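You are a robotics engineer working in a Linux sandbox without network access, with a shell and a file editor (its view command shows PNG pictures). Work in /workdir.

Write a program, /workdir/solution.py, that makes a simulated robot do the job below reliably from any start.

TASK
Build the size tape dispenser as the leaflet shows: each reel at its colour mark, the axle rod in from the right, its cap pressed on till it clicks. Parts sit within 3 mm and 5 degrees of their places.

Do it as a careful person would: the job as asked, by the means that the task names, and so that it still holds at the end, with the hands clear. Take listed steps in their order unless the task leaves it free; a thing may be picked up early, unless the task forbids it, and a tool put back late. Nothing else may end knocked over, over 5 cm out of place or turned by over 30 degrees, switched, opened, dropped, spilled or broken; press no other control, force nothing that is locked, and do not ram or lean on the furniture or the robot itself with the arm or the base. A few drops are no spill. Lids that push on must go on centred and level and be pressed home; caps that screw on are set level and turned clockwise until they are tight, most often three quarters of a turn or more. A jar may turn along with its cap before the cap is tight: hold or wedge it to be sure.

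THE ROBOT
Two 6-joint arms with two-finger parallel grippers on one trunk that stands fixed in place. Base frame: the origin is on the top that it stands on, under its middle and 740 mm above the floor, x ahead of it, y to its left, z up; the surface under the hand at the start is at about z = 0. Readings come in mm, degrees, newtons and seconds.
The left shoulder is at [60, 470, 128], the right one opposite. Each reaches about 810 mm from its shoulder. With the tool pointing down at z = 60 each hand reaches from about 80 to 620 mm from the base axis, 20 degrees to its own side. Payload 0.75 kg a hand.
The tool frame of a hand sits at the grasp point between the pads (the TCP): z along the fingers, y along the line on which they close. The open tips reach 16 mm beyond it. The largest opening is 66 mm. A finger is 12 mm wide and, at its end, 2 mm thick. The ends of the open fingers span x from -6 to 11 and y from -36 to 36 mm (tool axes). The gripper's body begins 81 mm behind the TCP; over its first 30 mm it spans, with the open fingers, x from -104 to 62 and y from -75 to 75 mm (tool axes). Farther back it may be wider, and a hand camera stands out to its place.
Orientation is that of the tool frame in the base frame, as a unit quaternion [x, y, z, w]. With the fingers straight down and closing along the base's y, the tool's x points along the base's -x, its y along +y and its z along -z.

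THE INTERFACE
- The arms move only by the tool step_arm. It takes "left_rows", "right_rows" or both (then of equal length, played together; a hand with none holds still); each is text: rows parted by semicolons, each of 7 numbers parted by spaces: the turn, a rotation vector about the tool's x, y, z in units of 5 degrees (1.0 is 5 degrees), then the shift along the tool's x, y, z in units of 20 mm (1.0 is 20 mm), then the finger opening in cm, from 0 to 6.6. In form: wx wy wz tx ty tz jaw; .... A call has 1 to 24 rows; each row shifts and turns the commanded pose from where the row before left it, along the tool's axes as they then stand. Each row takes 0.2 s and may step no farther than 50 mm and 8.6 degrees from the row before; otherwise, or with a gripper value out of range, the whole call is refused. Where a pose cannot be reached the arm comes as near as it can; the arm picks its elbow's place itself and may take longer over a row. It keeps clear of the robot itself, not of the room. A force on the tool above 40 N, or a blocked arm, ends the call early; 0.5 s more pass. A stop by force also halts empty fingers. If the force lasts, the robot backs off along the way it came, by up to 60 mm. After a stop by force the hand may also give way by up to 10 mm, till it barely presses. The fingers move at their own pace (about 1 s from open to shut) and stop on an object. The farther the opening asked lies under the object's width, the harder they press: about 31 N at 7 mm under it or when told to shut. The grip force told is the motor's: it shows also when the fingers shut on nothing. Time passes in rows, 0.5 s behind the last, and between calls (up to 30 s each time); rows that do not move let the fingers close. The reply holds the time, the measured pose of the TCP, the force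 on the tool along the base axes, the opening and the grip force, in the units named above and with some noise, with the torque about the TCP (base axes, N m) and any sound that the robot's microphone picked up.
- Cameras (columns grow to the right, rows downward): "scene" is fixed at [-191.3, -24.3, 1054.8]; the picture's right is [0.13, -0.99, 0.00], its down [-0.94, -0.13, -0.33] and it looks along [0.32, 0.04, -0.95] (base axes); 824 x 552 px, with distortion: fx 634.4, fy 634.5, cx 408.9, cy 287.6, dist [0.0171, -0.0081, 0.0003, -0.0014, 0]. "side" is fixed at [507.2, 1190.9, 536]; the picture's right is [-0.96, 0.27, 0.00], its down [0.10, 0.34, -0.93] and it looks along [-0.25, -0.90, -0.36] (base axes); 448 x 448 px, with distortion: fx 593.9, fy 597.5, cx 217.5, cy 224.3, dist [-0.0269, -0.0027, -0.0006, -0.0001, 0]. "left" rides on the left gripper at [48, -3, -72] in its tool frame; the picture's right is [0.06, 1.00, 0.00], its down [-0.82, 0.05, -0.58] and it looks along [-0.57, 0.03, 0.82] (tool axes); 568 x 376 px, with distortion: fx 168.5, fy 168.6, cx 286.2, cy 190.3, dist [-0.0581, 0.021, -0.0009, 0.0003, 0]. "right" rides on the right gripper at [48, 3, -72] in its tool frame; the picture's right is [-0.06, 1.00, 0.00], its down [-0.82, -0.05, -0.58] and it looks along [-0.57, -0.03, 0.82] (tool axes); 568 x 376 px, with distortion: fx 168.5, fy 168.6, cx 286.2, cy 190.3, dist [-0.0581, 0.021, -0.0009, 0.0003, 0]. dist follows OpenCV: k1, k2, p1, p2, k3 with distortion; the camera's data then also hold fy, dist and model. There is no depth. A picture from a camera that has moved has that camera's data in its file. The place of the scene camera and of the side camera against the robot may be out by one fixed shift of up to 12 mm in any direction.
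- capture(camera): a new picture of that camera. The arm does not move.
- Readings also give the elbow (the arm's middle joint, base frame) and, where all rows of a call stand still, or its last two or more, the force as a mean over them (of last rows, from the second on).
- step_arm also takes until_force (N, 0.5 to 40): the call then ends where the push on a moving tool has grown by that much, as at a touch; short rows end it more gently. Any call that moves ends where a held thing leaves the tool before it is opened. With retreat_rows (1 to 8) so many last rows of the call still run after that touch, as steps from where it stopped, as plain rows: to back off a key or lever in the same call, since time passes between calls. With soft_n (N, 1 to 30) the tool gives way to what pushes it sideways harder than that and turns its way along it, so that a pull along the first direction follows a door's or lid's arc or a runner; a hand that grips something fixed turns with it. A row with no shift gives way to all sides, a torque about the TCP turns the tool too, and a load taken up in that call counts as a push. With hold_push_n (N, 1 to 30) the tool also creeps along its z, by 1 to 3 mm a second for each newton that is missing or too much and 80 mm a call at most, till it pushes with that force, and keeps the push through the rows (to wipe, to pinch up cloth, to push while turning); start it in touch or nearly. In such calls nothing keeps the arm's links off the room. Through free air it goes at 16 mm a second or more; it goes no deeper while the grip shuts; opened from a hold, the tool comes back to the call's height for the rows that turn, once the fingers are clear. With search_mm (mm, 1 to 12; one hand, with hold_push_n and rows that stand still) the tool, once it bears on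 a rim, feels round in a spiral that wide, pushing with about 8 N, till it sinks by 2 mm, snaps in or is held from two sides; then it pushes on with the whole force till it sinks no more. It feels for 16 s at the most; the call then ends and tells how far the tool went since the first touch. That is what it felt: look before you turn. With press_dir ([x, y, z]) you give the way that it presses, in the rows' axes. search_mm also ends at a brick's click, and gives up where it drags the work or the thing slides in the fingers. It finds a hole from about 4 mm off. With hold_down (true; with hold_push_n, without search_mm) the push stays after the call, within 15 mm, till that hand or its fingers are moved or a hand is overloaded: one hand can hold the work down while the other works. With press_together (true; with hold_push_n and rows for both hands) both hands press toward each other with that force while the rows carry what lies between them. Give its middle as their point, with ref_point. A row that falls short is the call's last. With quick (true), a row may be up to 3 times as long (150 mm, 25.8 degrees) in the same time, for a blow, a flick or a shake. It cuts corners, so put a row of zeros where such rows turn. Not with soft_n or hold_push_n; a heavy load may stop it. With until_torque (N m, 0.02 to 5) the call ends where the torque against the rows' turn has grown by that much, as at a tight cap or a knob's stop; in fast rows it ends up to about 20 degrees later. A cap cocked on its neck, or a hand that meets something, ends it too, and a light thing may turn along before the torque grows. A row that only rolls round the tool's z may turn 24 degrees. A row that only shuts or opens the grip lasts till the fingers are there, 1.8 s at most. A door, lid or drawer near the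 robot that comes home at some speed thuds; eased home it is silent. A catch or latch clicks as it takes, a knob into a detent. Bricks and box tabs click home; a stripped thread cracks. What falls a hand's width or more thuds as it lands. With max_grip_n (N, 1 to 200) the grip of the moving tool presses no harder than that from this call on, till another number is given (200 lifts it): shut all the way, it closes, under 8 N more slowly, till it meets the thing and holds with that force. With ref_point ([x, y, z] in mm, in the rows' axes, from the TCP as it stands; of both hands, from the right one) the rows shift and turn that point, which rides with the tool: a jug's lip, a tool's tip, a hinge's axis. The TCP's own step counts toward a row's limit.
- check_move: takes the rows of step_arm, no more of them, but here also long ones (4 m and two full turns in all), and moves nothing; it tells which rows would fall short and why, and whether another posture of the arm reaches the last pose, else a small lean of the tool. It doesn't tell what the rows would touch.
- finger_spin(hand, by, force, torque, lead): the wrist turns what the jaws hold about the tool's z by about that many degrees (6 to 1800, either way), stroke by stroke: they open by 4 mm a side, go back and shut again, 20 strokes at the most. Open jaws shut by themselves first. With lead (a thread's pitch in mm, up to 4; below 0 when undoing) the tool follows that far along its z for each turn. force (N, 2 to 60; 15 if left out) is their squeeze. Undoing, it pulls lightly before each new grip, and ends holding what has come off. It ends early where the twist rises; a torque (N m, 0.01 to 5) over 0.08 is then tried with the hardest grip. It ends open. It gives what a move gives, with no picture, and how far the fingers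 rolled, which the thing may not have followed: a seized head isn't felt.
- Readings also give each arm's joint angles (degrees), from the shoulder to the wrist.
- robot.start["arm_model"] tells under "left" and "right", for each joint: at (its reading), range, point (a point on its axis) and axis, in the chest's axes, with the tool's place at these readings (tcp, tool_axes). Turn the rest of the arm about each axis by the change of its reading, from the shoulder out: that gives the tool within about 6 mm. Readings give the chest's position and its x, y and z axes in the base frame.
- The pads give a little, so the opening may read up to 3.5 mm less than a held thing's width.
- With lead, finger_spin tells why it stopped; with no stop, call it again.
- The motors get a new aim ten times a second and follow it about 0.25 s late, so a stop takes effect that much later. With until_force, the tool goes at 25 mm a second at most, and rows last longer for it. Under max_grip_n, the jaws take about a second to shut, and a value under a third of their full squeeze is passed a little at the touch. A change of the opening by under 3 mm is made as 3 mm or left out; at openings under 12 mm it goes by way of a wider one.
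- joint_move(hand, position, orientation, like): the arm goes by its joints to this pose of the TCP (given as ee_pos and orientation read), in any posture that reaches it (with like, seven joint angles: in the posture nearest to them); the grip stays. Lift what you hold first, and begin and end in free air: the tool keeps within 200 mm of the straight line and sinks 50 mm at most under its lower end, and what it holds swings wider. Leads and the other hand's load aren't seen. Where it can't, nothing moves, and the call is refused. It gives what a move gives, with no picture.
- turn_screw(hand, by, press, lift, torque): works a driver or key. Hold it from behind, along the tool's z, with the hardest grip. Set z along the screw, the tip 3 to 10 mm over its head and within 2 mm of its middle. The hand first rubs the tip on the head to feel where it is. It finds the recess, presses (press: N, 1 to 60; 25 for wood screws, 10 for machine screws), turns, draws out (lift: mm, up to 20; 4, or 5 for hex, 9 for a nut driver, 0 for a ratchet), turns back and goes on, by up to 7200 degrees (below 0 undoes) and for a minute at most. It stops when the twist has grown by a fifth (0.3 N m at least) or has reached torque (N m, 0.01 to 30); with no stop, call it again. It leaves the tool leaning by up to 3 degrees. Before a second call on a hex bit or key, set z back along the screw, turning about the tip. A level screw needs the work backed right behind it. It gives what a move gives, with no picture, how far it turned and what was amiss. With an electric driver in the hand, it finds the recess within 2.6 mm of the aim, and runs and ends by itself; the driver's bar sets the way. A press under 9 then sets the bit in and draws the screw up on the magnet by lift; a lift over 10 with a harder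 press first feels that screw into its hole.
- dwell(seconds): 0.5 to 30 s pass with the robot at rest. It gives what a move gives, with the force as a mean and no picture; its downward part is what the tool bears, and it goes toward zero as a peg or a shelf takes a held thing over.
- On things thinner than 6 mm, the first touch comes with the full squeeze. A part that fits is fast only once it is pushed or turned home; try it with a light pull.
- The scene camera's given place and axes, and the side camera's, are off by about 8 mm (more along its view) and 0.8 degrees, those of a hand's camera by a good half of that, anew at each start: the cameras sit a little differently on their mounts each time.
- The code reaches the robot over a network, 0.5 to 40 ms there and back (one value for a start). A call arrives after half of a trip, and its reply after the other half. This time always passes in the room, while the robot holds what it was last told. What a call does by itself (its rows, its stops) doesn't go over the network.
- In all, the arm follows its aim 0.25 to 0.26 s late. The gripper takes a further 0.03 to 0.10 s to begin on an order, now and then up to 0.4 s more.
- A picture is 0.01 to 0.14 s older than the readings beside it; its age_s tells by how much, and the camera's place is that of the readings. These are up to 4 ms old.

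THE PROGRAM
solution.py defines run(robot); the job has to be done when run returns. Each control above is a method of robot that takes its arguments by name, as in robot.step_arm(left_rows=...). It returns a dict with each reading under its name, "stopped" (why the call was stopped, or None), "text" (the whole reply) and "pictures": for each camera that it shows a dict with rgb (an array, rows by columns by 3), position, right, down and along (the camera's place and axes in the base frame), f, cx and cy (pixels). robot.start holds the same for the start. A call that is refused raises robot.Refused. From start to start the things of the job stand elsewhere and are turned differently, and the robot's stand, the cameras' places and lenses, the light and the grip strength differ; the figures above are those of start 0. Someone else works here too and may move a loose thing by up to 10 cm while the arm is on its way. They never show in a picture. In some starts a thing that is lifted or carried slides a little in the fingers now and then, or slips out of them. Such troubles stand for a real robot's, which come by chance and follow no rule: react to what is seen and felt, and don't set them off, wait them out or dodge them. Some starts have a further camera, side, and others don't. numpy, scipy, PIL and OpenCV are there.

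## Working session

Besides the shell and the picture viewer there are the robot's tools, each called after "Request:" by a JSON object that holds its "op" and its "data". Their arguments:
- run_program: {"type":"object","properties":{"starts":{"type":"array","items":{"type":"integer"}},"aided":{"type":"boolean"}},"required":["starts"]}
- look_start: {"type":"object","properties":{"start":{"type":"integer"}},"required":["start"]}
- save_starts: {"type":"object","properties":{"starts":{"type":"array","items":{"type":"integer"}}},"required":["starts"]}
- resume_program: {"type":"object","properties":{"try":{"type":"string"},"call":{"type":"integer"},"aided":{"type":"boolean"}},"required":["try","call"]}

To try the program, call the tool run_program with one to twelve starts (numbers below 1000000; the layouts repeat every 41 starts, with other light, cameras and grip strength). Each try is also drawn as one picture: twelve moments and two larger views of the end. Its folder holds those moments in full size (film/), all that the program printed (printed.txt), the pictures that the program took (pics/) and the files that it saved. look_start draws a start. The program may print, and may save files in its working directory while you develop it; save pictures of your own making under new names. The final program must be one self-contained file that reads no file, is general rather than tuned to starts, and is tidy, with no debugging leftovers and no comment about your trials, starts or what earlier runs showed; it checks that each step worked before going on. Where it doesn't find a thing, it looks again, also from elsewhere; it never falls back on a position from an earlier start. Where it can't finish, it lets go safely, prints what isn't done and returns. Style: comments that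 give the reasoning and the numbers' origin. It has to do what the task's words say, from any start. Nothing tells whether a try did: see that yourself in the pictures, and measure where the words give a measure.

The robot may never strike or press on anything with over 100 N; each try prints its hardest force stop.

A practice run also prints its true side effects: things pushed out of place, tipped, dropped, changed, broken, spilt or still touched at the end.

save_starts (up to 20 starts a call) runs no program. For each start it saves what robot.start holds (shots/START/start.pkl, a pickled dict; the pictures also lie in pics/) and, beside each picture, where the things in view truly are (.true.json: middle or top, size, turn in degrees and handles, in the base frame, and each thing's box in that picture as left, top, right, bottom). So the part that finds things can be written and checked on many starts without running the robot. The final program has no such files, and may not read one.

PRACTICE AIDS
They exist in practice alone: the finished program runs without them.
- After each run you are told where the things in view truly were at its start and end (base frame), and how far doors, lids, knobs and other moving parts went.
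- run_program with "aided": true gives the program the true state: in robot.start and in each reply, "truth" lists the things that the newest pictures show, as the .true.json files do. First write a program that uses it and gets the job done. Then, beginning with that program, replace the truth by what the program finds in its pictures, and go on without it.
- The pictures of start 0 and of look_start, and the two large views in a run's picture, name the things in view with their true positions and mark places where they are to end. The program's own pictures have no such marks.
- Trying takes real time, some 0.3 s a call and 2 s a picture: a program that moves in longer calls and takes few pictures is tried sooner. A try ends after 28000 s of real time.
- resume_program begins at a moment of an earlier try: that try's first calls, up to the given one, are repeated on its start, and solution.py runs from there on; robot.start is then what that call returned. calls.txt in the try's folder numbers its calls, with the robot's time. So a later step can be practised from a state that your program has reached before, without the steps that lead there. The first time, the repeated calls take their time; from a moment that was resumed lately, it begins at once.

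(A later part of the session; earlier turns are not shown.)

```bash
cd /workdir && ls && wc -l src/* dev/*.py && cat src/10_geometry* src/20_vision*
```

```text
__pycache__
dev
pics
runs
shots
solution.py
src
start0
v
   129 src/10_geometry.py
   451 src/20_vision.py
   128 src/30_shapes.py
   100 src/40_hand.py
   211 src/50_arm.py
    70 src/60_setup.py
   307 src/70_bench.py
   429 src/80_job.py
    45 dev/arm1.py
    38 dev/cal0.py
    71 dev/common.py
    16 dev/core.py
    68 dev/debug.py
    37 dev/exp1.py
    22 dev/exp2.py
    22 dev/exp3.py
    22 dev/exp4.py
    26 dev/exp5.py
    27 dev/exp6.py
    23 dev/exp7.py
    19 dev/exp8.py
    26 dev/fing1.py
    26 dev/fing2.py
    25 dev/fing3.py
    72 dev/fing4.py
    13 dev/layouts.py
    34 dev/lib0.py
    10 dev/mont.py
    16 dev/off.py
    29 dev/old_shapes.py
   340 dev/old_vision.py
    24 dev/run1.py
    15 dev/t.py
    16 dev/t2.py
    36 dev/tune.py
    30 dev/tv.py
  2973 total
import cv2
import numpy as np
from scipy.optimize import least_squares
from scipy.spatial.transform import Rotation

# ---------------------------------------------------------------------------
# Poses (4 x 4, mm and degrees)
# ---------------------------------------------------------------------------

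norm = np.linalg.norm
inv = np.linalg.inv


def unit(v):
    v = np.asarray(v, float)
    return v / np.maximum(norm(v, axis=-1, keepdims=True), 1e-9)


def pose(position=(0, 0, 0), axes=None):
    T = np.eye(4)
    T[:3, 3] = position
    if axes is not None:
        T[:3, :3] = axes
    return T


def shift(x=0.0, y=0.0, z=0.0):
    return pose((x, y, z))


def turn(axis, degrees):
    return pose(axes=Rotation.from_euler(axis, degrees, degrees=True).as_matrix())


def step_pose(v):
    """The pose of a shift v[:3] and a rotation vector v[3:]."""
    return pose(v[:3], Rotation.from_rotvec(np.radians(v[3:6])).as_matrix())


def pose_step(T):
    """The inverse of step_pose."""
    return np.r_[T[:3, 3], np.degrees(Rotation.from_matrix(T[:3, :3]).as_rotvec())]


def apply(T, points):
    return np.asarray(points, float) @ T[:3, :3].T + T[:3, 3]


def yaw_of(T):
    return np.degrees(np.arctan2(T[1, 0], T[0, 0]))


def angle_between(a, b):
    return np.degrees(np.arccos(np.clip(unit(a) @ unit(b), -1, 1)))


def between(A, B, share):
    """The pose that lies this share of the straight way from A to B."""
    return A @ step_pose(share * pose_step(inv(A) @ B))


def level_pose(x, y, yaw):
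    return shift(x, y) @ turn('z', yaw)


def flattened(T):
    return level_pose(T[0, 3], T[1, 3], yaw_of(T))


def spun(T, toward):
    """T turned about its own y till its z points as nearly as can be toward a direction."""
    x, _, z = np.asarray(toward, float) @ T[:3, :3]
    return T @ turn('y', np.degrees(np.arctan2(x, z)))


UP = np.array([0.0, 0.0, 1.0])
# Fingers straight down, closing along y.
DOWN = pose(axes=np.diag([-1.0, 1.0, -1.0]))

# ---------------------------------------------------------------------------
# The arms' links, from robot.start['arm_model'] with all joints turned to zero.
# Joints: waist, shoulder, elbow, forearm roll, wrist pitch, wrist roll.
# ---------------------------------------------------------------------------

UPPER_ARM, FOREARM, HAND = np.array([59.55, 0.0, 300.0]), 300.0, 199.8
JOINT_LOW = np.array([-175, -104, 2, -175, -105, -175.0])
JOINT_HIGH = np.array([175, 70, 178, 175, 126, 175.0])


def joint_frames(shoulder, q):
    """The frames behind each joint, and the tool's last."""
    frames, T = [], pose(shoulder)
    links = (np.zeros(3), np.zeros(3), UPPER_ARM, np.zeros(3), (0, 0, FOREARM), np.zeros(3))
    for link, about_y, a in zip(links, (0, 1, 1, 0, 1, 0), np.radians(q)):
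        c, s = np.cos(a), np.sin(a)
        T = T @ pose(link, [[c, 0, s], [0, 1, 0], [-s, 0, c]] if about_y else [[c, -s, 0], [s, c, 0], [0, 0, 1]])
        frames.append(T)
    return frames + [T @ shift(z=HAND)]


def forward(shoulder, q):
    return joint_frames(shoulder, q)[-1]


def backward(shoulder, T, near=None):
    """Joint angles for a tool pose, with the elbow up; out of reach, the arm is straight.

    Of the wrist's two postures it takes the one nearer to the angles near, else the usual one.
    """
    wrist = T[:3, 3] - HAND * T[:3, 2] - shoulder
    upper, crook = norm(UPPER_ARM), np.arctan2(UPPER_ARM[0], UPPER_ARM[2])
    bend = np.arccos(np.clip((wrist @ wrist - upper ** 2 - FOREARM ** 2) / (2 * upper * FOREARM), -1, 1))
    lean = np.arctan2(norm(wrist[:2]), wrist[2]) - np.arctan2(FOREARM * np.sin(bend), upper + FOREARM * np.cos(bend))
    q = np.degrees([np.arctan2(wrist[1], wrist[0]), lean - crook, bend + crook])
    R = (turn('z', q[0]) @ turn('y', q[1] + q[2]))[:3, :3].T @ T[:3, :3]
    angles = np.degrees([np.arctan2(R[1, 2], R[0, 2]), np.arccos(np.clip(R[2, 2], -1, 1)),
                         np.arctan2(R[2, 1], -R[2, 0])])
    flipped = (angles * [1, -1, 1] + [0, 180, 0] + 720) % 360 - 180
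    if near is not None and norm(flipped - near[3:]) < norm(angles - near[3:]):
        angles = flipped
    return np.r_[q, angles]


def jacobian(shoulder, q):
    """How the TCP shifts (mm) and turns (degrees), in the room's axes, per degree of each joint."""
    frames = joint_frames(shoulder, q)
    axes = np.array([F[:3, 1 if about_y else 2] for F, about_y in zip(frames, (0, 1, 1, 0, 1, 0))])
    levers = np.array([frames[-1][:3, 3] - F[:3, 3] for F in frames[:6]])
    return np.c_[np.radians(np.cross(axes, levers)), axes].T


# ---------------------------------------------------------------------------
# Pictures and the fitting of shapes to their edges
# ---------------------------------------------------------------------------

# Colours (RGB) of the materials' upward faces as the hand cameras show them.
PAINT = dict(table=(165, 165, 150), walnut=(142, 90, 60), groove=(45, 25, 15),
             ply=(205, 172, 115), rack=(75, 76, 80), board=(165, 130, 86),
             red=(178, 53, 54), yellow=(228, 184, 59), green=(60, 127, 73),
             blue=(68, 93, 158), tape=(200, 195, 180), orange=(187, 91, 28),
             brass=(125, 89, 28), steel=(120, 118, 114), black=(34, 32, 32),
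             knob=(58, 56, 56), hole=(40, 30, 20))
MATERIALS = list(PAINT)
VAGUE = ('groove', 'hole', 'tape', 'steel')     # no colour to go by
# Brightness, red against green and yellow against blue. Brightness counts
# least, as shadows change it most.
OPPONENT = np.array([[1 / 6, 1 / 6, 1 / 6], [1.2, -1.2, 0], [0.45, 0.45, -0.9]], np.float32)
PAINT_FEATURES = np.array([PAINT[m] for m in MATERIALS], float) @ OPPONENT.T


def tint_of(rgb):
    rgb = np.log(np.asarray(rgb, np.float32) + 10)
    return np.stack([rgb.mean(-1), rgb[..., 0] - rgb[..., 1], rgb[..., 1] - rgb[..., 2]], -1)


class Picture:
    """One camera picture with its lens; T is the camera's pose (x right, y down, z along)."""

    def __init__(self, data):
        self.rgb = np.asarray(data['rgb'])
        self.height, self.width = self.rgb.shape[:2]
        self.focal = np.array([data['f'], data.get('fy', data['f'])], float)
        self.centre = np.array([data['cx'], data['cy']], float)
        self.dist = np.array(data.get('dist', np.zeros(5)), float)
        axes = np.c_[data['right'], data['down'], data['along']]
        self.T = pose(data['position'], Rotation.from_matrix(axes).as_matrix())
        self.features = cv2.GaussianBlur(self.rgb.astype(np.float32) @ OPPONENT.T, (0, 0), 0.6)
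        self.blind = np.zeros((self.height, self.width), bool)
        # A fit may move the camera by about sigma along and about the axes of pivot.
        self.pivot, self.sigma = self.T.copy(), np.zeros(6)
        self._tints = None

    def move(self, M):
        self.T, self.pivot = M @ self.T, M @ self.pivot

    def _distort(self, xy):
        k1, k2, p1, p2, k3 = self.dist
        x, y = xy[..., 0], xy[..., 1]
        r2 = np.minimum(x * x + y * y, 6.0)     # the polynomial holds inside the picture only
        gain = 1 + r2 * (k1 + r2 * (k2 + r2 * k3))
        return np.stack([x * gain + 2 * p1 * x * y + p2 * (r2 + 2 * x * x),
                         y * gain + p1 * (r2 + 2 * y * y) + 2 * p2 * x * y], -1)

    def pixels(self, local):
        """Pixels of points given in the camera's own axes."""
        xy = local[..., :2] / np.maximum(local[..., 2:], 1.0)
        return self._distort(xy) * self.focal + self.centre

    def project(self, points):
        return self.pixels(apply(inv(self.T), points))

    def rays(self, uv):
        """Unit directions of the rays through pixels, in the room's axes."""
        want = (np.asarray(uv, float) - self.centre) / self.focal
        xy = want.copy()
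        for _ in range(12):
            xy += 0.8 * (want - self._distort(xy))
        return unit(np.concatenate([xy, np.ones_like(xy[..., :1])], -1)) @ self.T[:3, :3].T

    def on_level(self, uv, z):
        """Where the rays through pixels meet the level plane at height z."""
        d = self.rays(uv)
        return self.T[:3, 3] + d * (z - self.T[2, 3]) / np.minimum(d[..., 2:], -1e-6)

    def sample(self, uv, image=None):
        """Values between the pixels; uv is rows x columns x 2."""
        uv = uv.astype(np.float32)
        return cv2.remap(self.features if image is None else image, uv[..., 0], uv[..., 1],
                         cv2.INTER_LINEAR, borderMode=cv2.BORDER_REPLICATE)

    def shows(self, uv, margin=3):
        """Which pixels lie inside the picture and not behind the hand's own fingers."""
        u, v = uv[..., 0], uv[..., 1]
        inside = (u > margin) & (u < self.width - 1 - margin) & (v > margin) & (v < self.height - 1 - margin)
        return inside & ~self.blind[np.where(inside, v, 0).astype(int), np.where(inside, u, 0).astype(int)]

    def tints(self):
        """Log brightness and log colour ratios, balanced so that the grey table has its usual colour."""
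        if self._tints is None:
            tints, table = tint_of(cv2.GaussianBlur(self.rgb, (0, 0), 0.8)), tint_of(PAINT['table'])
            grid = np.stack(np.meshgrid(np.arange(0, 480, 12), np.arange(-480, 481, 12), [0]), -1).reshape(-1, 3)
            grid = grid[(grid - self.T[:3, 3]) @ self.T[:3, 2] > 20]
            uv = self.project(grid)
            u, v = uv[self.shows(uv)].astype(int).T
            grey = tints[v, u]
            grey = grey[(norm(grey[:, 1:] - table[1:], axis=1) < 0.22) & (grey[:, 0] > table[0] - 0.6)]
            self._tints = tints + (table - np.median(grey, 0) if len(grey) > 40 else 0)
        return self._tints


class Shape:
    """A rigid shape of boxes and cylinders, with sample points along their edges."""

    def __init__(self):
        self.boxes, self.rounds = [], []
        self.points, self.tangents = np.zeros((0, 3)), np.zeros((0, 3))

    def line(self, a, b, spacing=3.0):
        a, b = np.array(a, float), np.array(b, float)
        n = max(1, int(round(norm(b - a) / spacing)))
        self.points = np.r_[self.points, a + (b - a) * ((np.arange(n) + 0.5) / n)[:, None]]
        self.tangents = np.r_[self.tangents, np.tile(unit(b - a), (n, 1))]

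    def box(self, xs, ys, zs, material, spacing=3.0):
        """A box between the given bounds; without a spacing it only hides what is behind it."""
        self.boxes.append((np.array([xs, ys, zs], float).T, MATERIALS.index(material)))
        if spacing:
            for i in (0, 1):
                for j in (0, 1):
                    self.line((xs[0], ys[i], zs[j]), (xs[1], ys[i], zs[j]), spacing)
                    self.line((xs[i], ys[0], zs[j]), (xs[i], ys[1], zs[j]), spacing)
                    self.line((xs[i], ys[j], zs[0]), (xs[i], ys[j], zs[1]), spacing)
        return self

    def round(self, radius, ys, material, x=0.0, z=0.0, spacing=2.0):
        """A cylinder along y through (x, z)."""
        self.rounds.append((radius, np.array(ys, float), np.array([x, 0, z], float),
                            MATERIALS.index(material), spacing))
        if spacing:
            a = np.linspace(0, 2 * np.pi, max(12, int(2 * np.pi * radius / spacing)), endpoint=False)
            for y in ys if abs(ys[1] - ys[0]) > 0.2 else ys[:1]:
                self.points = np.r_[self.points, np.c_[x + radius * np.cos(a), 0 * a + y, z + radius * np.sin(a)]]
                self.tangents = np.r_[self.tangents, np.c_[-np.sin(a), 0 * a, np.cos(a)]]
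        return self

    def edges(self, eye):
        """The edge samples, with the cylinders' outlines as seen from eye."""
        points, tangents = [self.points], [self.tangents]
        for radius, ys, middle, _, spacing in self.rounds:
            n = int((ys[1] - ys[0]) / spacing) if spacing else 0
            to_eye = (eye - middle)[[0, 2]]
            if n == 0 or norm(to_eye) < 1.05 * radius:
                continue
            y = ys[0] + (ys[1] - ys[0]) * (np.arange(n) + 0.5) / n
            for side in (-1, 1):
                a = np.arctan2(to_eye[1], to_eye[0]) + side * np.arccos(radius / norm(to_eye))
                points.append(middle + np.c_[0 * y + radius * np.cos(a), y, 0 * y + radius * np.sin(a)])
                tangents.append(np.tile([0.0, 1.0, 0.0], (n, 1)))
        return np.concatenate(points), np.concatenate(tangents)

    def cast(self, eye, rays):
        """Distance, material and surface normal of the first hit of each ray."""
        rays = np.where(np.abs(rays) < 1e-9, 1e-9, rays)
        depth, paint, normal = np.full(len(rays), np.inf), np.zeros(len(rays), int), np.zeros((len(rays), 3))
        for bounds, material in self.boxes:
            t = (bounds[:, None, :] - eye) / rays
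            enter = t.min(0)
            near = enter.max(1)
            hit = np.flatnonzero((near < t.max(0).min(1)) & (near > 0) & (near < depth))
            axis = enter[hit].argmax(1)
            depth[hit], paint[hit], normal[hit] = near[hit], material, 0
            normal[hit, axis] = -np.sign(rays[hit, axis])
        for radius, ys, middle, material, _ in self.rounds:
            o, d = (eye - middle)[[0, 2]], rays[:, [0, 2]]
            a, b = (d * d).sum(1), d @ o
            square = b * b - a * (o @ o - radius ** 2)
            root = np.sqrt(np.maximum(square, 0))
            t = (ys[:, None] - eye[1]) / rays[:, 1]
            side, end = (-b - root) / a, t.min(0)
            near = np.maximum(side, end)
            hit = np.flatnonzero((square > 0) & (near < np.minimum((-b + root) / a, t.max(0)))
                                 & (near > 0) & (near < depth))
            depth[hit], paint[hit] = near[hit], material
            outward = (eye - middle + rays[hit] * near[hit, None]) * [1, 0, 1] / radius
            normal[hit] = np.where((side > end)[hit, None], outward, -np.sign(rays[hit]) * [0, 1, 0])
        return depth, paint, normal

    def distance(self, points, enough):
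        """How far each point lies outside the shape; beyond enough, only roughly."""
        if len(self.points):
            rough = np.maximum(self.points.min(0) - points, points - self.points.max(0)).max(1)
            if rough.min() > enough:
                return rough
        gaps = [np.maximum(bounds[0] - points, points - bounds[1]) for bounds, _ in self.boxes]
        gaps += [np.c_[norm((points - middle)[:, [0, 2]], axis=1) - radius,
                       np.maximum(ys[0] - points[:, 1], points[:, 1] - ys[1])] for radius, ys, middle, _, _ in self.rounds]
        return np.min([norm(np.maximum(g, 0), axis=1) + np.minimum(g.max(1), 0) for g in gaps], 0)


class Body:
    """A shape at a pose, for one fit.

    sigma: how far it may be off, along and about its own axes (0: not at all).
    on: a body that it sits in, or a picture whose hand holds it; it moves with that.
    used: False if it only hides other things.
    """

    def __init__(self, shape, T, sigma=(0,) * 6, on=None, used=True):
        self.shape, self.T, self.sigma = shape, T.copy(), np.array(sigma, float)
        self.on, self.used = on, used
        self.seen, self.match, self.spread = 0, 0.0, self.sigma

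    @property
    def pivot(self):
        return self.T

    def move(self, M):
        self.T = M @ self.T


def look_through(pic, bodies, uv, ground):
    """Distance and expected colour of what the pixels uv show."""
    eye, rays = pic.T[:3, 3], pic.rays(uv)
    depth = np.full(len(uv), 1e4)
    paint, normal = np.full(len(uv), MATERIALS.index(ground)), np.tile([0.0, 0.0, 1.0], (len(uv), 1))
    for body in bodies:
        d, m, n = body.shape.cast(apply(inv(body.T), eye), rays @ body.T[:3, :3])
        hit = d < depth
        depth[hit], paint[hit], normal[hit] = d[hit], m[hit], n[hit] @ body.T[:3, :3].T
    # The light comes from above: upright faces show about half as bright.
    shade = 0.55 + 0.45 * np.clip(normal[:, 2], -0.3, 1)
    return depth, PAINT_FEATURES[paint] * shade[:, None]


def visible_edges(pic, bodies, ground):
    """The edge samples in view: owner, point, pixel normal and expected colour step."""
    eye = pic.T[:3, 3]
    owner, points, tangents = [], [], []
    for i, body in enumerate(bodies):
        if body.used:
            p, t = body.shape.edges(apply(inv(body.T), eye))
            owner.append(np.full(len(p), i))
            points.append(apply(body.T, p))
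            tangents.append(t @ body.T[:3, :3].T)
    owner, points, tangents = map(np.concatenate, (owner, points, tangents))
    uv = pic.project(points)
    along = pic.project(points + tangents) - uv
    keep = pic.shows(uv) & ((points - eye) @ pic.T[:3, 2] > 15)
    # An edge seen end on says little; of samples that crowd in one place, one is enough.
    keep &= norm(np.cross(tangents, unit(points - eye)), axis=1) > 0.2
    owner, points, uv, along = owner[keep], points[keep], uv[keep], unit(along[keep])
    across = np.c_[-along[:, 1], along[:, 0]]
    across *= np.where(across @ [0.8, 0.6] < 0, -1, 1)[:, None]
    offsets = np.array([-0.15, 0.15, -1.3, 1.3])
    depth, colour = look_through(pic, bodies, (uv + offsets[:, None, None] * across).reshape(-1, 2), ground)
    depth, colour = depth.reshape(4, -1), colour.reshape(4, -1, 3)
    step, wide_step = colour[1] - colour[0], colour[3] - colour[2]
    size = norm(step, axis=1)
    keep = (depth[:2].min(0) > norm(points - eye, axis=1) - 3.5) & (size > 12)
    # Where a second edge runs within the blur, the two cannot be told apart.
    keep &= norm(wide_step - step, axis=1) < 0.6 * size
    cell = np.c_[np.floor(uv / 2), np.round(across * 1.2)][keep]
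    index = np.flatnonzero(keep)[np.unique(cell, axis=0, return_index=True)[1]]
    return owner[index], points[index], across[index], step[index]


def edge_strength(pic, uv, across, step, reach):
    """How well the picture shows the expected colour step, every half pixel across each edge."""
    offsets = np.arange(-reach - 1.5, reach + 1.6, 0.5)
    line = uv[:, None] + offsets[None, :, None] * across[:, None]
    along = np.c_[across[:, 1], -across[:, 0]][:, None]
    profile = (pic.sample(line - along) + pic.sample(line) + pic.sample(line + along)) / 3
    change = profile[:, 4:] - profile[:, :-4]
    # Steps count in proportion to the brightness about them, so shadows do no harm.
    light = 95 / (15 + profile[..., 0].max(1))
    strength = np.einsum('nkc,nc->nk', change, unit(step)) * (light / np.sqrt(45 * norm(step, axis=1)))[:, None]
    return offsets[2:-2], np.where(pic.shows(line[:, 2:-2], 1), strength, 0)


def nearest_edges(pic, uv, across, step, reach):
    """For each sample the offset (pixels) of the likeliest edge and its weight (0: none)."""
    offsets, strength = edge_strength(pic, uv, across, step, reach)
    middle = strength[:, 1:-1]
    peak = (middle >= strength[:, :-2]) & (middle > strength[:, 2:]) & (middle > 0.1)
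    merit = np.where(peak, np.sqrt(np.clip(middle, 0, 0.8)) * np.exp(-0.5 * (offsets[1:-1] / reach) ** 2), 0)
    k, n = merit.argmax(1) + 1, np.arange(len(uv))
    a, b, c = strength[n, k - 1], strength[n, k], strength[n, k + 1]
    offset = offsets[k] + 0.25 * (a - c) / np.minimum(a - 2 * b + c, -1e-6) * (merit.max(1) > 0)
    return offset, np.where(merit.max(1) > 0, np.clip(b / 0.4, 0, 1), 0)


def twist(points, T):
    """How points move (n x 3 x 6) with small steps (mm, degrees) along and about the axes of T."""
    axes = T[:3, :3].T
    turning = np.radians(np.cross(axes[None], (points - T[:3, 3])[:, None]))
    return np.concatenate([np.broadcast_to(axes, turning.shape), turning], 1).transpose(0, 2, 1)


def move_all(things, steps):
    """Moves each picture and body by its own step and by that of what carries it."""
    moves = [t.pivot @ step_pose(step) @ inv(t.pivot) for t, step in zip(things, steps)]
    for thing, move in zip(things, moves):
        carrier = getattr(thing, 'on', None)
        thing.move(moves[things.index(carrier)] @ move if carrier in things else move)


def fit(pictures, bodies, reaches=(6, 4, 2.5, 1.5), ground='table'):
    """Moves the cameras and the bodies till the bodies' edges lie on those of the pictures.

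    Each pass looks for edges within its reach (pixels). Afterwards each body tells how
    many of its samples were in view (seen), what share was found (match) and how sure
    its pose is (spread, covariance).
    """
    things = pictures + bodies
    sigma = np.concatenate([t.sigma for t in things])
    free = sigma > 0
    total = np.zeros(len(sigma))
    for reach in reaches:
        parts = []
        for pic in pictures:
            owner, points, across, step = visible_edges(pic, bodies, ground)
            if len(owner) == 0:
                continue
            uv = pic.project(points)
            slope = np.stack([((pic.project(points + 0.1 * e) - uv) * across).sum(1) * 10 for e in np.eye(3)], 1)
            J = np.zeros((len(uv), len(things), 6))
            J[:, things.index(pic)] = -np.einsum('nc,ncd->nd', slope, twist(points, pic.pivot))
            for i, body in enumerate(bodies):
                mine = owner == i
                for moved in (body, body.on):
                    if moved in things:
                        J[mine, things.index(moved)] += np.einsum('nc,ncd->nd', slope[mine],
                                                                  twist(points[mine], moved.pivot))
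            # The shapes are true to about 0.3 mm, which near the lens is more than a pixel.
            scale = np.hypot(1, 0.3 * norm(slope, axis=1))
            offset, weight = nearest_edges(pic, uv, across, step, reach + 0.5)
            parts.append((owner, J.reshape(len(uv), -1)[:, free] / scale[:, None], offset / scale, weight))
        if not parts:
            break
        owner, J, offset, weight = map(np.concatenate, zip(*parts))
        x = np.zeros(free.sum())
        # Neighbouring samples err alike, so each counts as if it were 1.2 pixels unsure.
        for width in reach * np.array([1.0, 0.6, 0.4, 0.3, 0.3, 0.3]):
            w = weight / (1 + ((offset - J @ x) / max(width, 0.5)) ** 2) ** 2 / 1.2 ** 2
            H = (J.T * w) @ J + np.diag(sigma[free] ** -2.0)
            x = np.linalg.solve(H, (J.T * w) @ offset - total[free] / sigma[free] ** 2)
        change, covariance = np.zeros(len(sigma)), np.zeros((len(sigma), len(sigma)))
        change[free], covariance[np.ix_(free, free)] = x, inv(H)
        total += change
        move_all(things, change.reshape(-1, 6))
        for i, thing in enumerate(things):
            thing.covariance = covariance[6 * i:6 * i + 6, 6 * i:6 * i + 6]
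            thing.spread = np.sqrt(np.diag(thing.covariance))
        found = (weight > 0.3) & (np.abs(offset - J @ x) < 0.9)
        for i, body in enumerate(bodies):
            body.seen = int((owner == i).sum())
            body.match = found[owner == i].sum() / max(body.seen, 1)


def search(pic, bodies, ground='table', tries=2500):
    """Brings the camera and the first body near their fit from far off: random trial poses,
    narrowed down on ever sharper copies of the picture. Bodies that sit in the first go along."""
    main = bodies[0]
    riders = [i for i, b in enumerate(bodies) if b is main or b.on is main]
    owner, points, across, step = visible_edges(pic, bodies, ground)
    random = np.random.default_rng(0)
    index = random.permutation(np.flatnonzero(np.isin(owner, riders)))[:260]
    if len(index) < 6:
        return
    points, across, step = points[index], across[index], step[index]
    sigma = np.r_[pic.sigma * (main.on is not pic), main.sigma]

    def moves(trials, T):
        M = np.tile(np.eye(4), (len(trials), 1, 1))
        M[:, :3, :3], M[:, :3, 3] = Rotation.from_rotvec(np.radians(trials[:, 3:])).as_matrix(), trials[:, :3]
        return T @ M @ inv(T)

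    def project(trials):
        M = inv(moves(trials[:, :6], pic.pivot) @ pic.T) @ moves(trials[:, 6:], main.T)
        return pic.pixels(points @ M[:, :3, :3].transpose(0, 2, 1) + M[:, None, :3, 3])

    trials = np.r_[np.zeros((1, 12)), 1.2 * random.normal(size=(tries, 12))] * (sigma > 0)
    # The blur matches the spacing of the trials, in pixels.
    scatter = np.median(norm(project(trials[1:200] * sigma) - pic.project(points), axis=2))
    for width in (0.45, 0.25, 0.14, 0.08, 0.04):
        blur = float(np.clip(0.45 * width * scatter, 0.8, 4.0))
        image = cv2.GaussianBlur(pic.features, (0, 0), blur)
        uv = project(trials * sigma)
        low, high = pic.sample(uv - 1.2 * blur * across, image), pic.sample(uv + 1.2 * blur * across, image)
        light = 95 / (15 + np.maximum(low[..., 0], high[..., 0]))
        strength = ((high - low) * unit(step)).sum(2) * light / np.sqrt(45 * norm(step, axis=1))
        score = np.where(pic.shows(uv, 1), np.clip(strength, -0.2, 0.6), 0.05).mean(1) - 0.001 * (trials ** 2).sum(1)
        best = trials[np.argsort(-score)[:40]]
        trials = np.r_[best, np.repeat(best, tries // 80, 0)]
        trials[40:] += 0.6 * width * random.normal(size=trials[40:].shape) * (sigma > 0)
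    steps = np.zeros((1 + len(bodies), 6))
    steps[:2] = (best[0] * sigma).reshape(2, 6)
    move_all([pic] + bodies, steps)


def likeness(tints, material):
    """From 0 to 1: how much tints look like the material, lit or in shade."""
    paint = tint_of(PAINT[material])
    off = tints - paint
    bright = np.maximum(np.maximum(off[..., 0] - 0.2, -0.7 - off[..., 0]), 0) / 0.2
    # Strong colours fade or deepen with the light far more than their hue changes.
    depth, hue = norm(paint[1:]), unit(paint[1:] + 1e-3)
    along = off[..., 1:] @ hue / (0.08 + 0.27 * depth)
    aside = off[..., 1:] @ np.array([-hue[1], hue[0]]) / (0.07 + 0.07 * depth)
    return np.exp(-0.5 * (bright ** 2 + along ** 2 + aside ** 2)).astype(np.float32)


def spot(pic, shape, T, level, radius, yaws=(0,), cell=2.0, most=3):
    """Looks for a shape within radius of the pose T, turned about the upright by any of yaws.

    The picture is flattened onto the plane at height level and compared with the shape's
    colours, which also have to end at its outline. Gives the best few as (score, pose).
    """
    extent = int(norm(shape.points, axis=1).max() * 1.25 / cell) + 6
    span = extent + int(radius / cell)
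    steps = np.arange(-span, span + 1) * cell
    ground = np.stack(np.meshgrid(T[0, 3] + steps, T[1, 3] + steps, [level], indexing='ij'), -1)[:, :, 0]
    eye, uv = pic.T[:3, 3], pic.project(ground)
    shown = (pic.shows(uv, 1) & ((ground - eye) @ pic.T[:3, 2] > 20)).astype(np.float32)
    tints = pic.sample(uv, pic.tints())
    middle = slice(span - extent, span + extent + 1)
    rays = unit(ground[middle, middle] - eye).reshape(-1, 3)
    maps, scores, poses = {}, [], []

    def total(image, mask):
        return cv2.matchTemplate(image, mask.astype(np.float32), cv2.TM_CCORR)

    for yaw in yaws:
        poses.append(pose(T[:3, 3], (turn('z', yaw) @ T)[:3, :3]))
        depth, paint, _ = shape.cast(apply(inv(poses[-1]), eye), rays @ poses[-1][:3, :3])
        paint = np.where(np.isfinite(depth), paint, -1).reshape(2 * extent + 1, -1)
        counts = {m: (paint == i).sum() for i, m in enumerate(MATERIALS) if m not in VAGUE and (paint == i).any()}
        if not counts:
            return []
        for m in counts:
            if m not in maps:
                maps[m] = likeness(tints, m) * shown
        inner = np.isin(paint, [MATERIALS.index(m) for m in counts])
        away = cv2.distanceTransform((paint < 0).astype(np.uint8), cv2.DIST_L2, 3) * cell
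        rim = (away > 3) & (away < 12)
        # What is out of view counts for nothing, but at least half has to be in view.
        inside = sum(total(maps[m], paint == MATERIALS.index(m)) for m in counts)
        inside /= np.maximum(total(shown, inner), 0.5 * inner.sum()) + 0.1 * inner.sum()
        outside = total(maps[max(counts, key=counts.get)], rim) / np.maximum(total(shown, rim), 0.3 * rim.sum())
        scores.append(inside - outside)
    turned, score = np.argmax(scores, 0), np.max(scores, 0)
    x, y = np.meshgrid(*[steps[extent:len(steps) - extent]] * 2, indexing='ij')
    score[np.hypot(x, y) > radius + cell] = -1
    found = []
    for _ in range(most):
        k = np.unravel_index(score.argmax(), score.shape)
        if score[k] > 0.1:
            found.append((float(score[k]), shift(x[k], y[k]) @ poses[turned[k]]))
        score[np.hypot(x - x[k], y - y[k]) < 22] = -1
    return found
```

```bash
cd /workdir && cat src/30_shapes* src/40_hand*
```

```text
# ---------------------------------------------------------------------------
# The parts, as measured in close pictures. In each part's own axes y runs along
# the dispenser (to the left), x away from the colour marks and z up.
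# ---------------------------------------------------------------------------

COLOURS = ('red', 'yellow', 'green', 'blue')
SLOTS = (84, 42, 0, -42, -84)           # y of the base's slots, and of the holder's
RESTS = (-115, -77, -39)                # y of the rod and the rollers on the board
BAYS = dict(zip(COLOURS, (63, 21, -21, -63)))
AXLE_X, AXLE_Z = 4.0, 50.4              # the line of the dividers' holes, in the base's axes
FACE = 87.0                             # y of the outer dividers' outer faces, either way
NOTCHES, NOTCH_Z = (41, -33), 77.2      # where the rollers lie
KNOB, TIP = -42.0, 146.0                # y of the face of the rod's knob, and of its tip


def make_base(H=20.9, HR=22.0, C=0.2, CR=0.2, F=10.5, W=3.3, X=51.3, L0=-62.6, L1=-49.3, LW=16.5, RX=20.65, RW=3.25, RL=14.9, RH=27.0):
    """Two rims, the slots with their chamfers, the colour marks and a pair of ribs in each bay."""
    s = Shape()
    x0, x1 = AXLE_X - X, AXLE_X + X
    s.box((-64, 64), (-110, 110), (0, F - 0.1), 'walnut')
    s.box((-64, x0 - CR), (-110, 110), (F, HR), 'walnut').box((x1 + CR, 64), (-110, 110), (F, HR), 'walnut')
    for y0, y1 in np.r_[-110, (np.array(SLOTS)[::-1, None] + [-W, W]).ravel(), 110].reshape(-1, 2):
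        s.box((x0, x1), (y0, y1), (F, H - C), 'walnut', None)
        s.box((x0, x1), (y0 + C * (y0 > -110), y1 - C * (y1 < 110)), (H - C, H), 'walnut', None)
    s.box((x0 - CR, x0), (-110, 110), (F, H), 'walnut', None).box((x1, x1 + CR), (-110, 110), (F, H), 'walnut', None)
    for y in (-110, 110):
        s.line((x0, y, H), (x1, y, H))
    for y in SLOTS:
        s.box((x0, x1), (y - W, y + W), (F - 0.1, H - C), 'groove')
    for colour, y in BAYS.items():
        s.box((L0, L1), (y - LW, y + LW), (HR, HR + 0.02), colour, 2.0)
        for x in (AXLE_X - RX, AXLE_X + RX):
            s.box((x - RW, x + RW), (y - RL, y + RL), (H, RH), 'walnut')
    return s


def make_divider(N0=32.65, N1=41.35, NZ=22.9, C=2.1, TOP=35.0, W=50.0, HR=6.15, TH=3.0):
    """About the middle of its countersunk hole; two notches in its top."""
    s = Shape()
    s.box((-W, W), (-TH, TH), (-40, NZ), 'ply', 2.0)
    for x0, x1 in ((-W, -N1), (-N0, N0), (N1, W)):
        s.box((x0, x1), (-TH, TH), (NZ, TOP - C), 'ply', None)
        s.box((x0 + C, x1 - C), (-TH, TH), (TOP - C, TOP), 'ply', None)
        for y in (-TH, TH):
            s.line((x0 + C, y, TOP), (x1 - C, y, TOP), 2.0)
            for x in (x0, x1):
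                s.line((x, y, NZ), (x, y, TOP - C), 2.0)
        for x in (x0, x1):
            s.line((x, -TH, TOP - C), (x, TH, TOP - C), 1.5)
    return s.round(HR, (-TH - 0.02, TH + 0.02), 'hole')


def make_holder(X=30.0, W=6.15, H=18.3, P=5.0, G=3.3, E=105.0, L=110.0, B=55.0):
    s = Shape().box((-B, B), (-L, L), (0, P), 'rack')
    for y0, y1 in np.r_[-E, (np.array(SLOTS)[::-1, None] + [-G, G]).ravel(), E].reshape(-1, 2):
        for x in (-X, X):
            s.box((x - W, x + W), (y0, y1), (P, H), 'rack')
    return s


def make_reel(colour, R=28.0, F=1.95, RT=26.7, RH=10.8):
    s = Shape().round(R, (-12, F - 12), colour).round(R, (12 - F, 12), colour)
    return s.round(RT, (F - 12, 12 - F), 'tape').round(RH, (-12.02, 12.02), 'hole')


def make_cap(R=11.0, H=10.0):
    """Its opening faces -y."""
    return Shape().round(R, (-H, H), 'orange', spacing=1.2)


def make_rod():
    """About the point where it is gripped, just clear of the rest that it lies on."""
    s = Shape().round(12, (KNOB - 17.9, KNOB), 'knob', spacing=1.5)
    return s.round(3.9, (KNOB, TIP - 11), 'steel').round(2.5, (TIP - 11, TIP), 'steel')


def make_roller(CR=7.8, L=99.9, I=90.3, R=3.9):
    return Shape().round(CR, (-L, -I), 'brass').round(R, (-I, I), 'brass').round(CR, (I, L), 'brass')


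def make_board(X=114.8, Y=139.6, H=8.0, RX=60.0, RW=4.8, RH=26.0, Y0=-133.6, Y1=-21.0, N=5.0):
    """With two notched rests for the rollers and the rod."""
    s = Shape().box((-X, X), (-Y, Y), (0, H), 'board', 4.0)
    for y0, y1 in np.r_[Y0, (np.array(RESTS)[:, None] + [-N, N]).ravel(), Y1].reshape(-1, 2):
        for x in (-RX, RX):
            s.box((x - RW, x + RW), (y0, y1), (H, RH), 'board')
    return s


def make_rack(slots):
    """The holder with dividers in these slots, as one blot of colour."""
    s = Shape().box((-55, 55), (-110, 110), (0, 5), 'rack')
    for y in slots:
        s.box((-50, 50), (y - 3, y + 3), (5, 80), 'ply')
    return s


BASE, DIVIDER, HOLDER = make_base(), make_divider(), make_holder()
CAP, ROD, ROLLER = make_cap(), make_rod(), make_roller()
REELS = {colour: make_reel(colour) for colour in COLOURS}
BOARD = make_board()
# The room that the leaflet (A3) and its stand take up, about the middle of its lower edge,
# with 8 mm more for the doubt in its place.
LEAFLET = Shape().box((-8, 170), (-218, 218), (-8, 305), 'table', None)
LYING = turn('x', 90)       # a reel or the cap with its axis upright


def find_leaflet(pic):
    """The pose of the leaflet, which leans back by 27 degrees, by the pattern of its eight drawings."""
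    y, z = (v.ravel() for v in np.meshgrid(np.arange(-225, 226, 10.0), np.arange(-15, 240, 15.0)))
    dark = 0.3 * ((np.abs(y) > 210) | (z < 0))
    for y0, z0, half_height, depth in ((148, 200, 18, 1), (48, 195, 25, 0.4), (-52, 197, 25, 0.4), (-152, 197, 22, 0.3),
                                       (130, 50, 35, 0.3), (48, 65, 25, 0.4), (-52, 72, 24, 0.9), (-152, 72, 29, 1)):
        dark[np.hypot((y - y0) / 46, (z - z0) / half_height) < 1] = depth
    sheet, light = np.c_[0 * y, y, z], cv2.GaussianBlur(pic.tints()[..., 0], (0, 0), 2.0)
    places = np.stack(np.meshgrid(np.arange(380, 581, 5), np.arange(-180, 201, 5), [0]), -1).reshape(-1, 1, 3)
    found = []
    for yaw in (-5, 0, 5):
        lean = turn('z', yaw) @ turn('y', 27)
        uv = pic.project(places + apply(lean, sheet))
        shown = pic.shows(uv)
        a, b = (shown * (v - (shown * v).sum(1, keepdims=True) / (shown.sum(1, keepdims=True) + 1e-6))
                for v in (-pic.sample(uv, light), dark))
        score = (unit(a) * unit(b)).sum(1) * shown.mean(1) ** 0.25
        found.append((score.max(), shift(*places[score.argmax(), 0]) @ lean))
    return max(found, key=lambda entry: entry[0])


# ---------------------------------------------------------------------------
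# The hand. Its camera sits up to 10 mm from its stated place, so it is placed
# anew by the outlines of the fingers, which it always sees.
# ---------------------------------------------------------------------------

OPEN = 66.0
# The cameras' mean poses in their tools' axes, as steps.
MOUNTS = dict(left=(46.9, -2.9, -71.8, -28.06, -26.45, 83.62), right=(46.9, 2.9, -71.8, -26.86, -28.55, 90.21))
# Straight pieces of a finger's outline, measured in pictures (tool axes, y from its pad):
# the two ends, how many samples, the way to the bright side, the least opening that shows it.
FINGER_OUTLINE = (((6.17, 0.06, 16.3), (-1.6, -0.02, 15.52), 5, (0, -1, 0), 0),
                  ((-1.9, 0.16, 14.45), (-23.04, 5.87, -44.8), 24, (0, -1, 0), 0),
                  ((8.39, 1.68, 16.3), (15.81, 17.96, -20.98), 16, (1, 0, 0.3), 0),
                  ((9.41, 6.34, -40.69), (7.38, 5.55, -30.58), 6, (-1, 0, 0), 50),
                  ((15.57, 7.81, -55.54), (7.58, 7.71, -55.56), 8, (0, 0, 1), 35),
                  ((10.14, 6.47, -43.25), (14.81, 7.08, -48.26), 8, (-1, 0, -1), 35))
# A finger's cross-sections from tip to root: z, least and greatest x, inner and outer y.
FINGER = np.array([(16, -3, 9, 0, 2), (8, -5, 10, 0, 5.5), (0, -7.5, 12, 0, 9), (-10, -11, 14, 1, 13.5),
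                   (-21, -15, 16, 2, 18), (-35, -20, 20, 4, 24), (-50, -25, 24, 6, 40), (-66, -25, 24, 6, 42)])
# The rest of the hand as boxes: rail, camera, bracket and motor.
HAND_BOXES = (((-26, 26), (-75, 75), (-111, -81)), ((30, 62), (-16, 16), (-100, -70)),
              ((-104, -26), (-26, 26), (-135, -86)), ((-32, 32), (-38, 38), (-200, -111)))
HAND_BODY = np.concatenate([Shape().box(*bounds, 'black', 18.0).points for bounds in HAND_BOXES])


def hand_shape(gap):
    s = Shape()
    for (z1, *thin), (z0, *thick) in zip(FINGER, FINGER[1:]):
        x0, x1, y0, y1 = np.mean([thin, thick], 0)
        s.box((x0, x1), (gap / 2 + y0, gap / 2 + y1), (z0, z1), 'black', None)
        s.box((x0, x1), (-gap / 2 - y1, -gap / 2 - y0), (z0, z1), 'black', None)
    for bounds in HAND_BOXES:
        s.box(*bounds, 'black', None)
    return s


def hand_points(gap):
    """Points all over the hand, for judging its clearance."""
    fingers = [(x, side * (gap / 2 + y), z) for z, x0, x1, y0, y1 in FINGER
               for x in (x0, (x0 + x1) / 2, x1) for y in (y0, y1) for side in (-1, 1)]
    return np.r_[fingers, HAND_BODY]


def finger_samples(gap):
    """Points on both fingers' outlines, the outline's direction there and the way to the bright side."""
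    samples = [(np.multiply((p + (0, gap / 2, 0), unit(np.subtract(b, a)), bright), (1, side, 1)))
               for side in (-1, 1) for a, b, n, bright, least in FINGER_OUTLINE if gap >= least
               for p in np.linspace(a, b, n)]
    return np.array(samples).transpose(1, 0, 2)


def find_mount(pictures, usual):
    """The camera's pose in the tool's axes, from pictures that show the empty fingers."""
    def outline(pic, mount):
        points, tangents, bright = finger_samples(pic.gap)
        uv, ahead, aside = (pic.pixels(apply(inv(mount), p))
                            for p in (points, points + 0.1 * tangents, points + 0.1 * bright))
        across = unit(ahead - uv)[:, ::-1] * [-1, 1]
        return points, uv, across * np.sign(((aside - uv) * across).sum(1))[:, None]

    def mount_at(x):
        return shift(*x[:3]) @ usual @ step_pose(np.r_[0, 0, 0, x[3:]])

    # First every whole millimetre within 12 mm, for the darkest fingers on the brightest ground.
    shifts = np.stack(np.meshgrid(*[np.arange(-12, 12.1)] * 3), -1).reshape(-1, 3)
    score = 0
    for pic in pictures[:3]:
        points, _, across = outline(pic, usual)
        uv = pic.pixels(apply(inv(usual), points[::2] - shifts[:, None]))
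        light = np.log(cv2.GaussianBlur(pic.features[..., 0], (0, 0), 1.5) + 8)
        step = pic.sample(uv + 3 * across[::2], light) - pic.sample(uv - 3 * across[::2], light)
        score = score + np.clip(step, -1, 0.7).sum(1)
    x = np.r_[shifts[score.argmax()], 0, 0, 0]
    stiffness = np.array([5, 5, 5, 0.3, 0.3, 0.3]) ** -2
    for reach in (5, 4, 3, 2, 1.5, 1.5):
        H, pull = np.diag(stiffness), -stiffness * x
        for pic in pictures:
            _, uv, across = outline(pic, mount_at(x))
            offset, weight = nearest_edges(pic, uv, across, np.tile([50.0, 0, 0], (len(uv), 1)), reach)
            weight = weight / (1 + (offset / max(reach / 3, 0.4)) ** 2) ** 2 * 4 / len(pictures)
            J = np.array([((outline(pic, mount_at(x + 0.01 * e))[1] - uv) * across).sum(1) * 100 for e in np.eye(6)])
            H, pull = H + (J * weight) @ J.T, pull + (J * weight) @ offset
        x = x + np.linalg.solve(H, pull)
    return mount_at(x)


def finger_mask(pic, mount):
    """The pixels that the fingers cover: all below these two lines and outward of them."""
    mask = np.zeros((pic.height, pic.width), np.uint8)
    for side in (-1, 1):
        for corners, drop in (([(17.4, 21, -27.5), (8, 0.5, 16.8), (-2.3, 0, 15.8), (-25.6, 6.5, -52.5), (-18, 8, -70)], 60),
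                              ([(23, 60, -41), (23, 6, -41), (-18, 8, -70)], 0)):
            line = np.concatenate([np.linspace(a, b, 8) for a, b in zip(corners, corners[1:])])
            uv = pic.pixels(apply(inv(mount), (line + (0, pic.gap / 2, 0)) * (1, side, 1)))
            far = pic.width / 2 + 500 * side
            uv = np.r_[[[far, uv[0, 1] + drop]], uv, [[uv[-1, 0], 600], [far, 600]]]
            cv2.fillPoly(mask, [np.round(uv).astype(np.int32)], 1)
    return cv2.dilate(mask, np.ones((7, 7), np.uint8)) > 0
```

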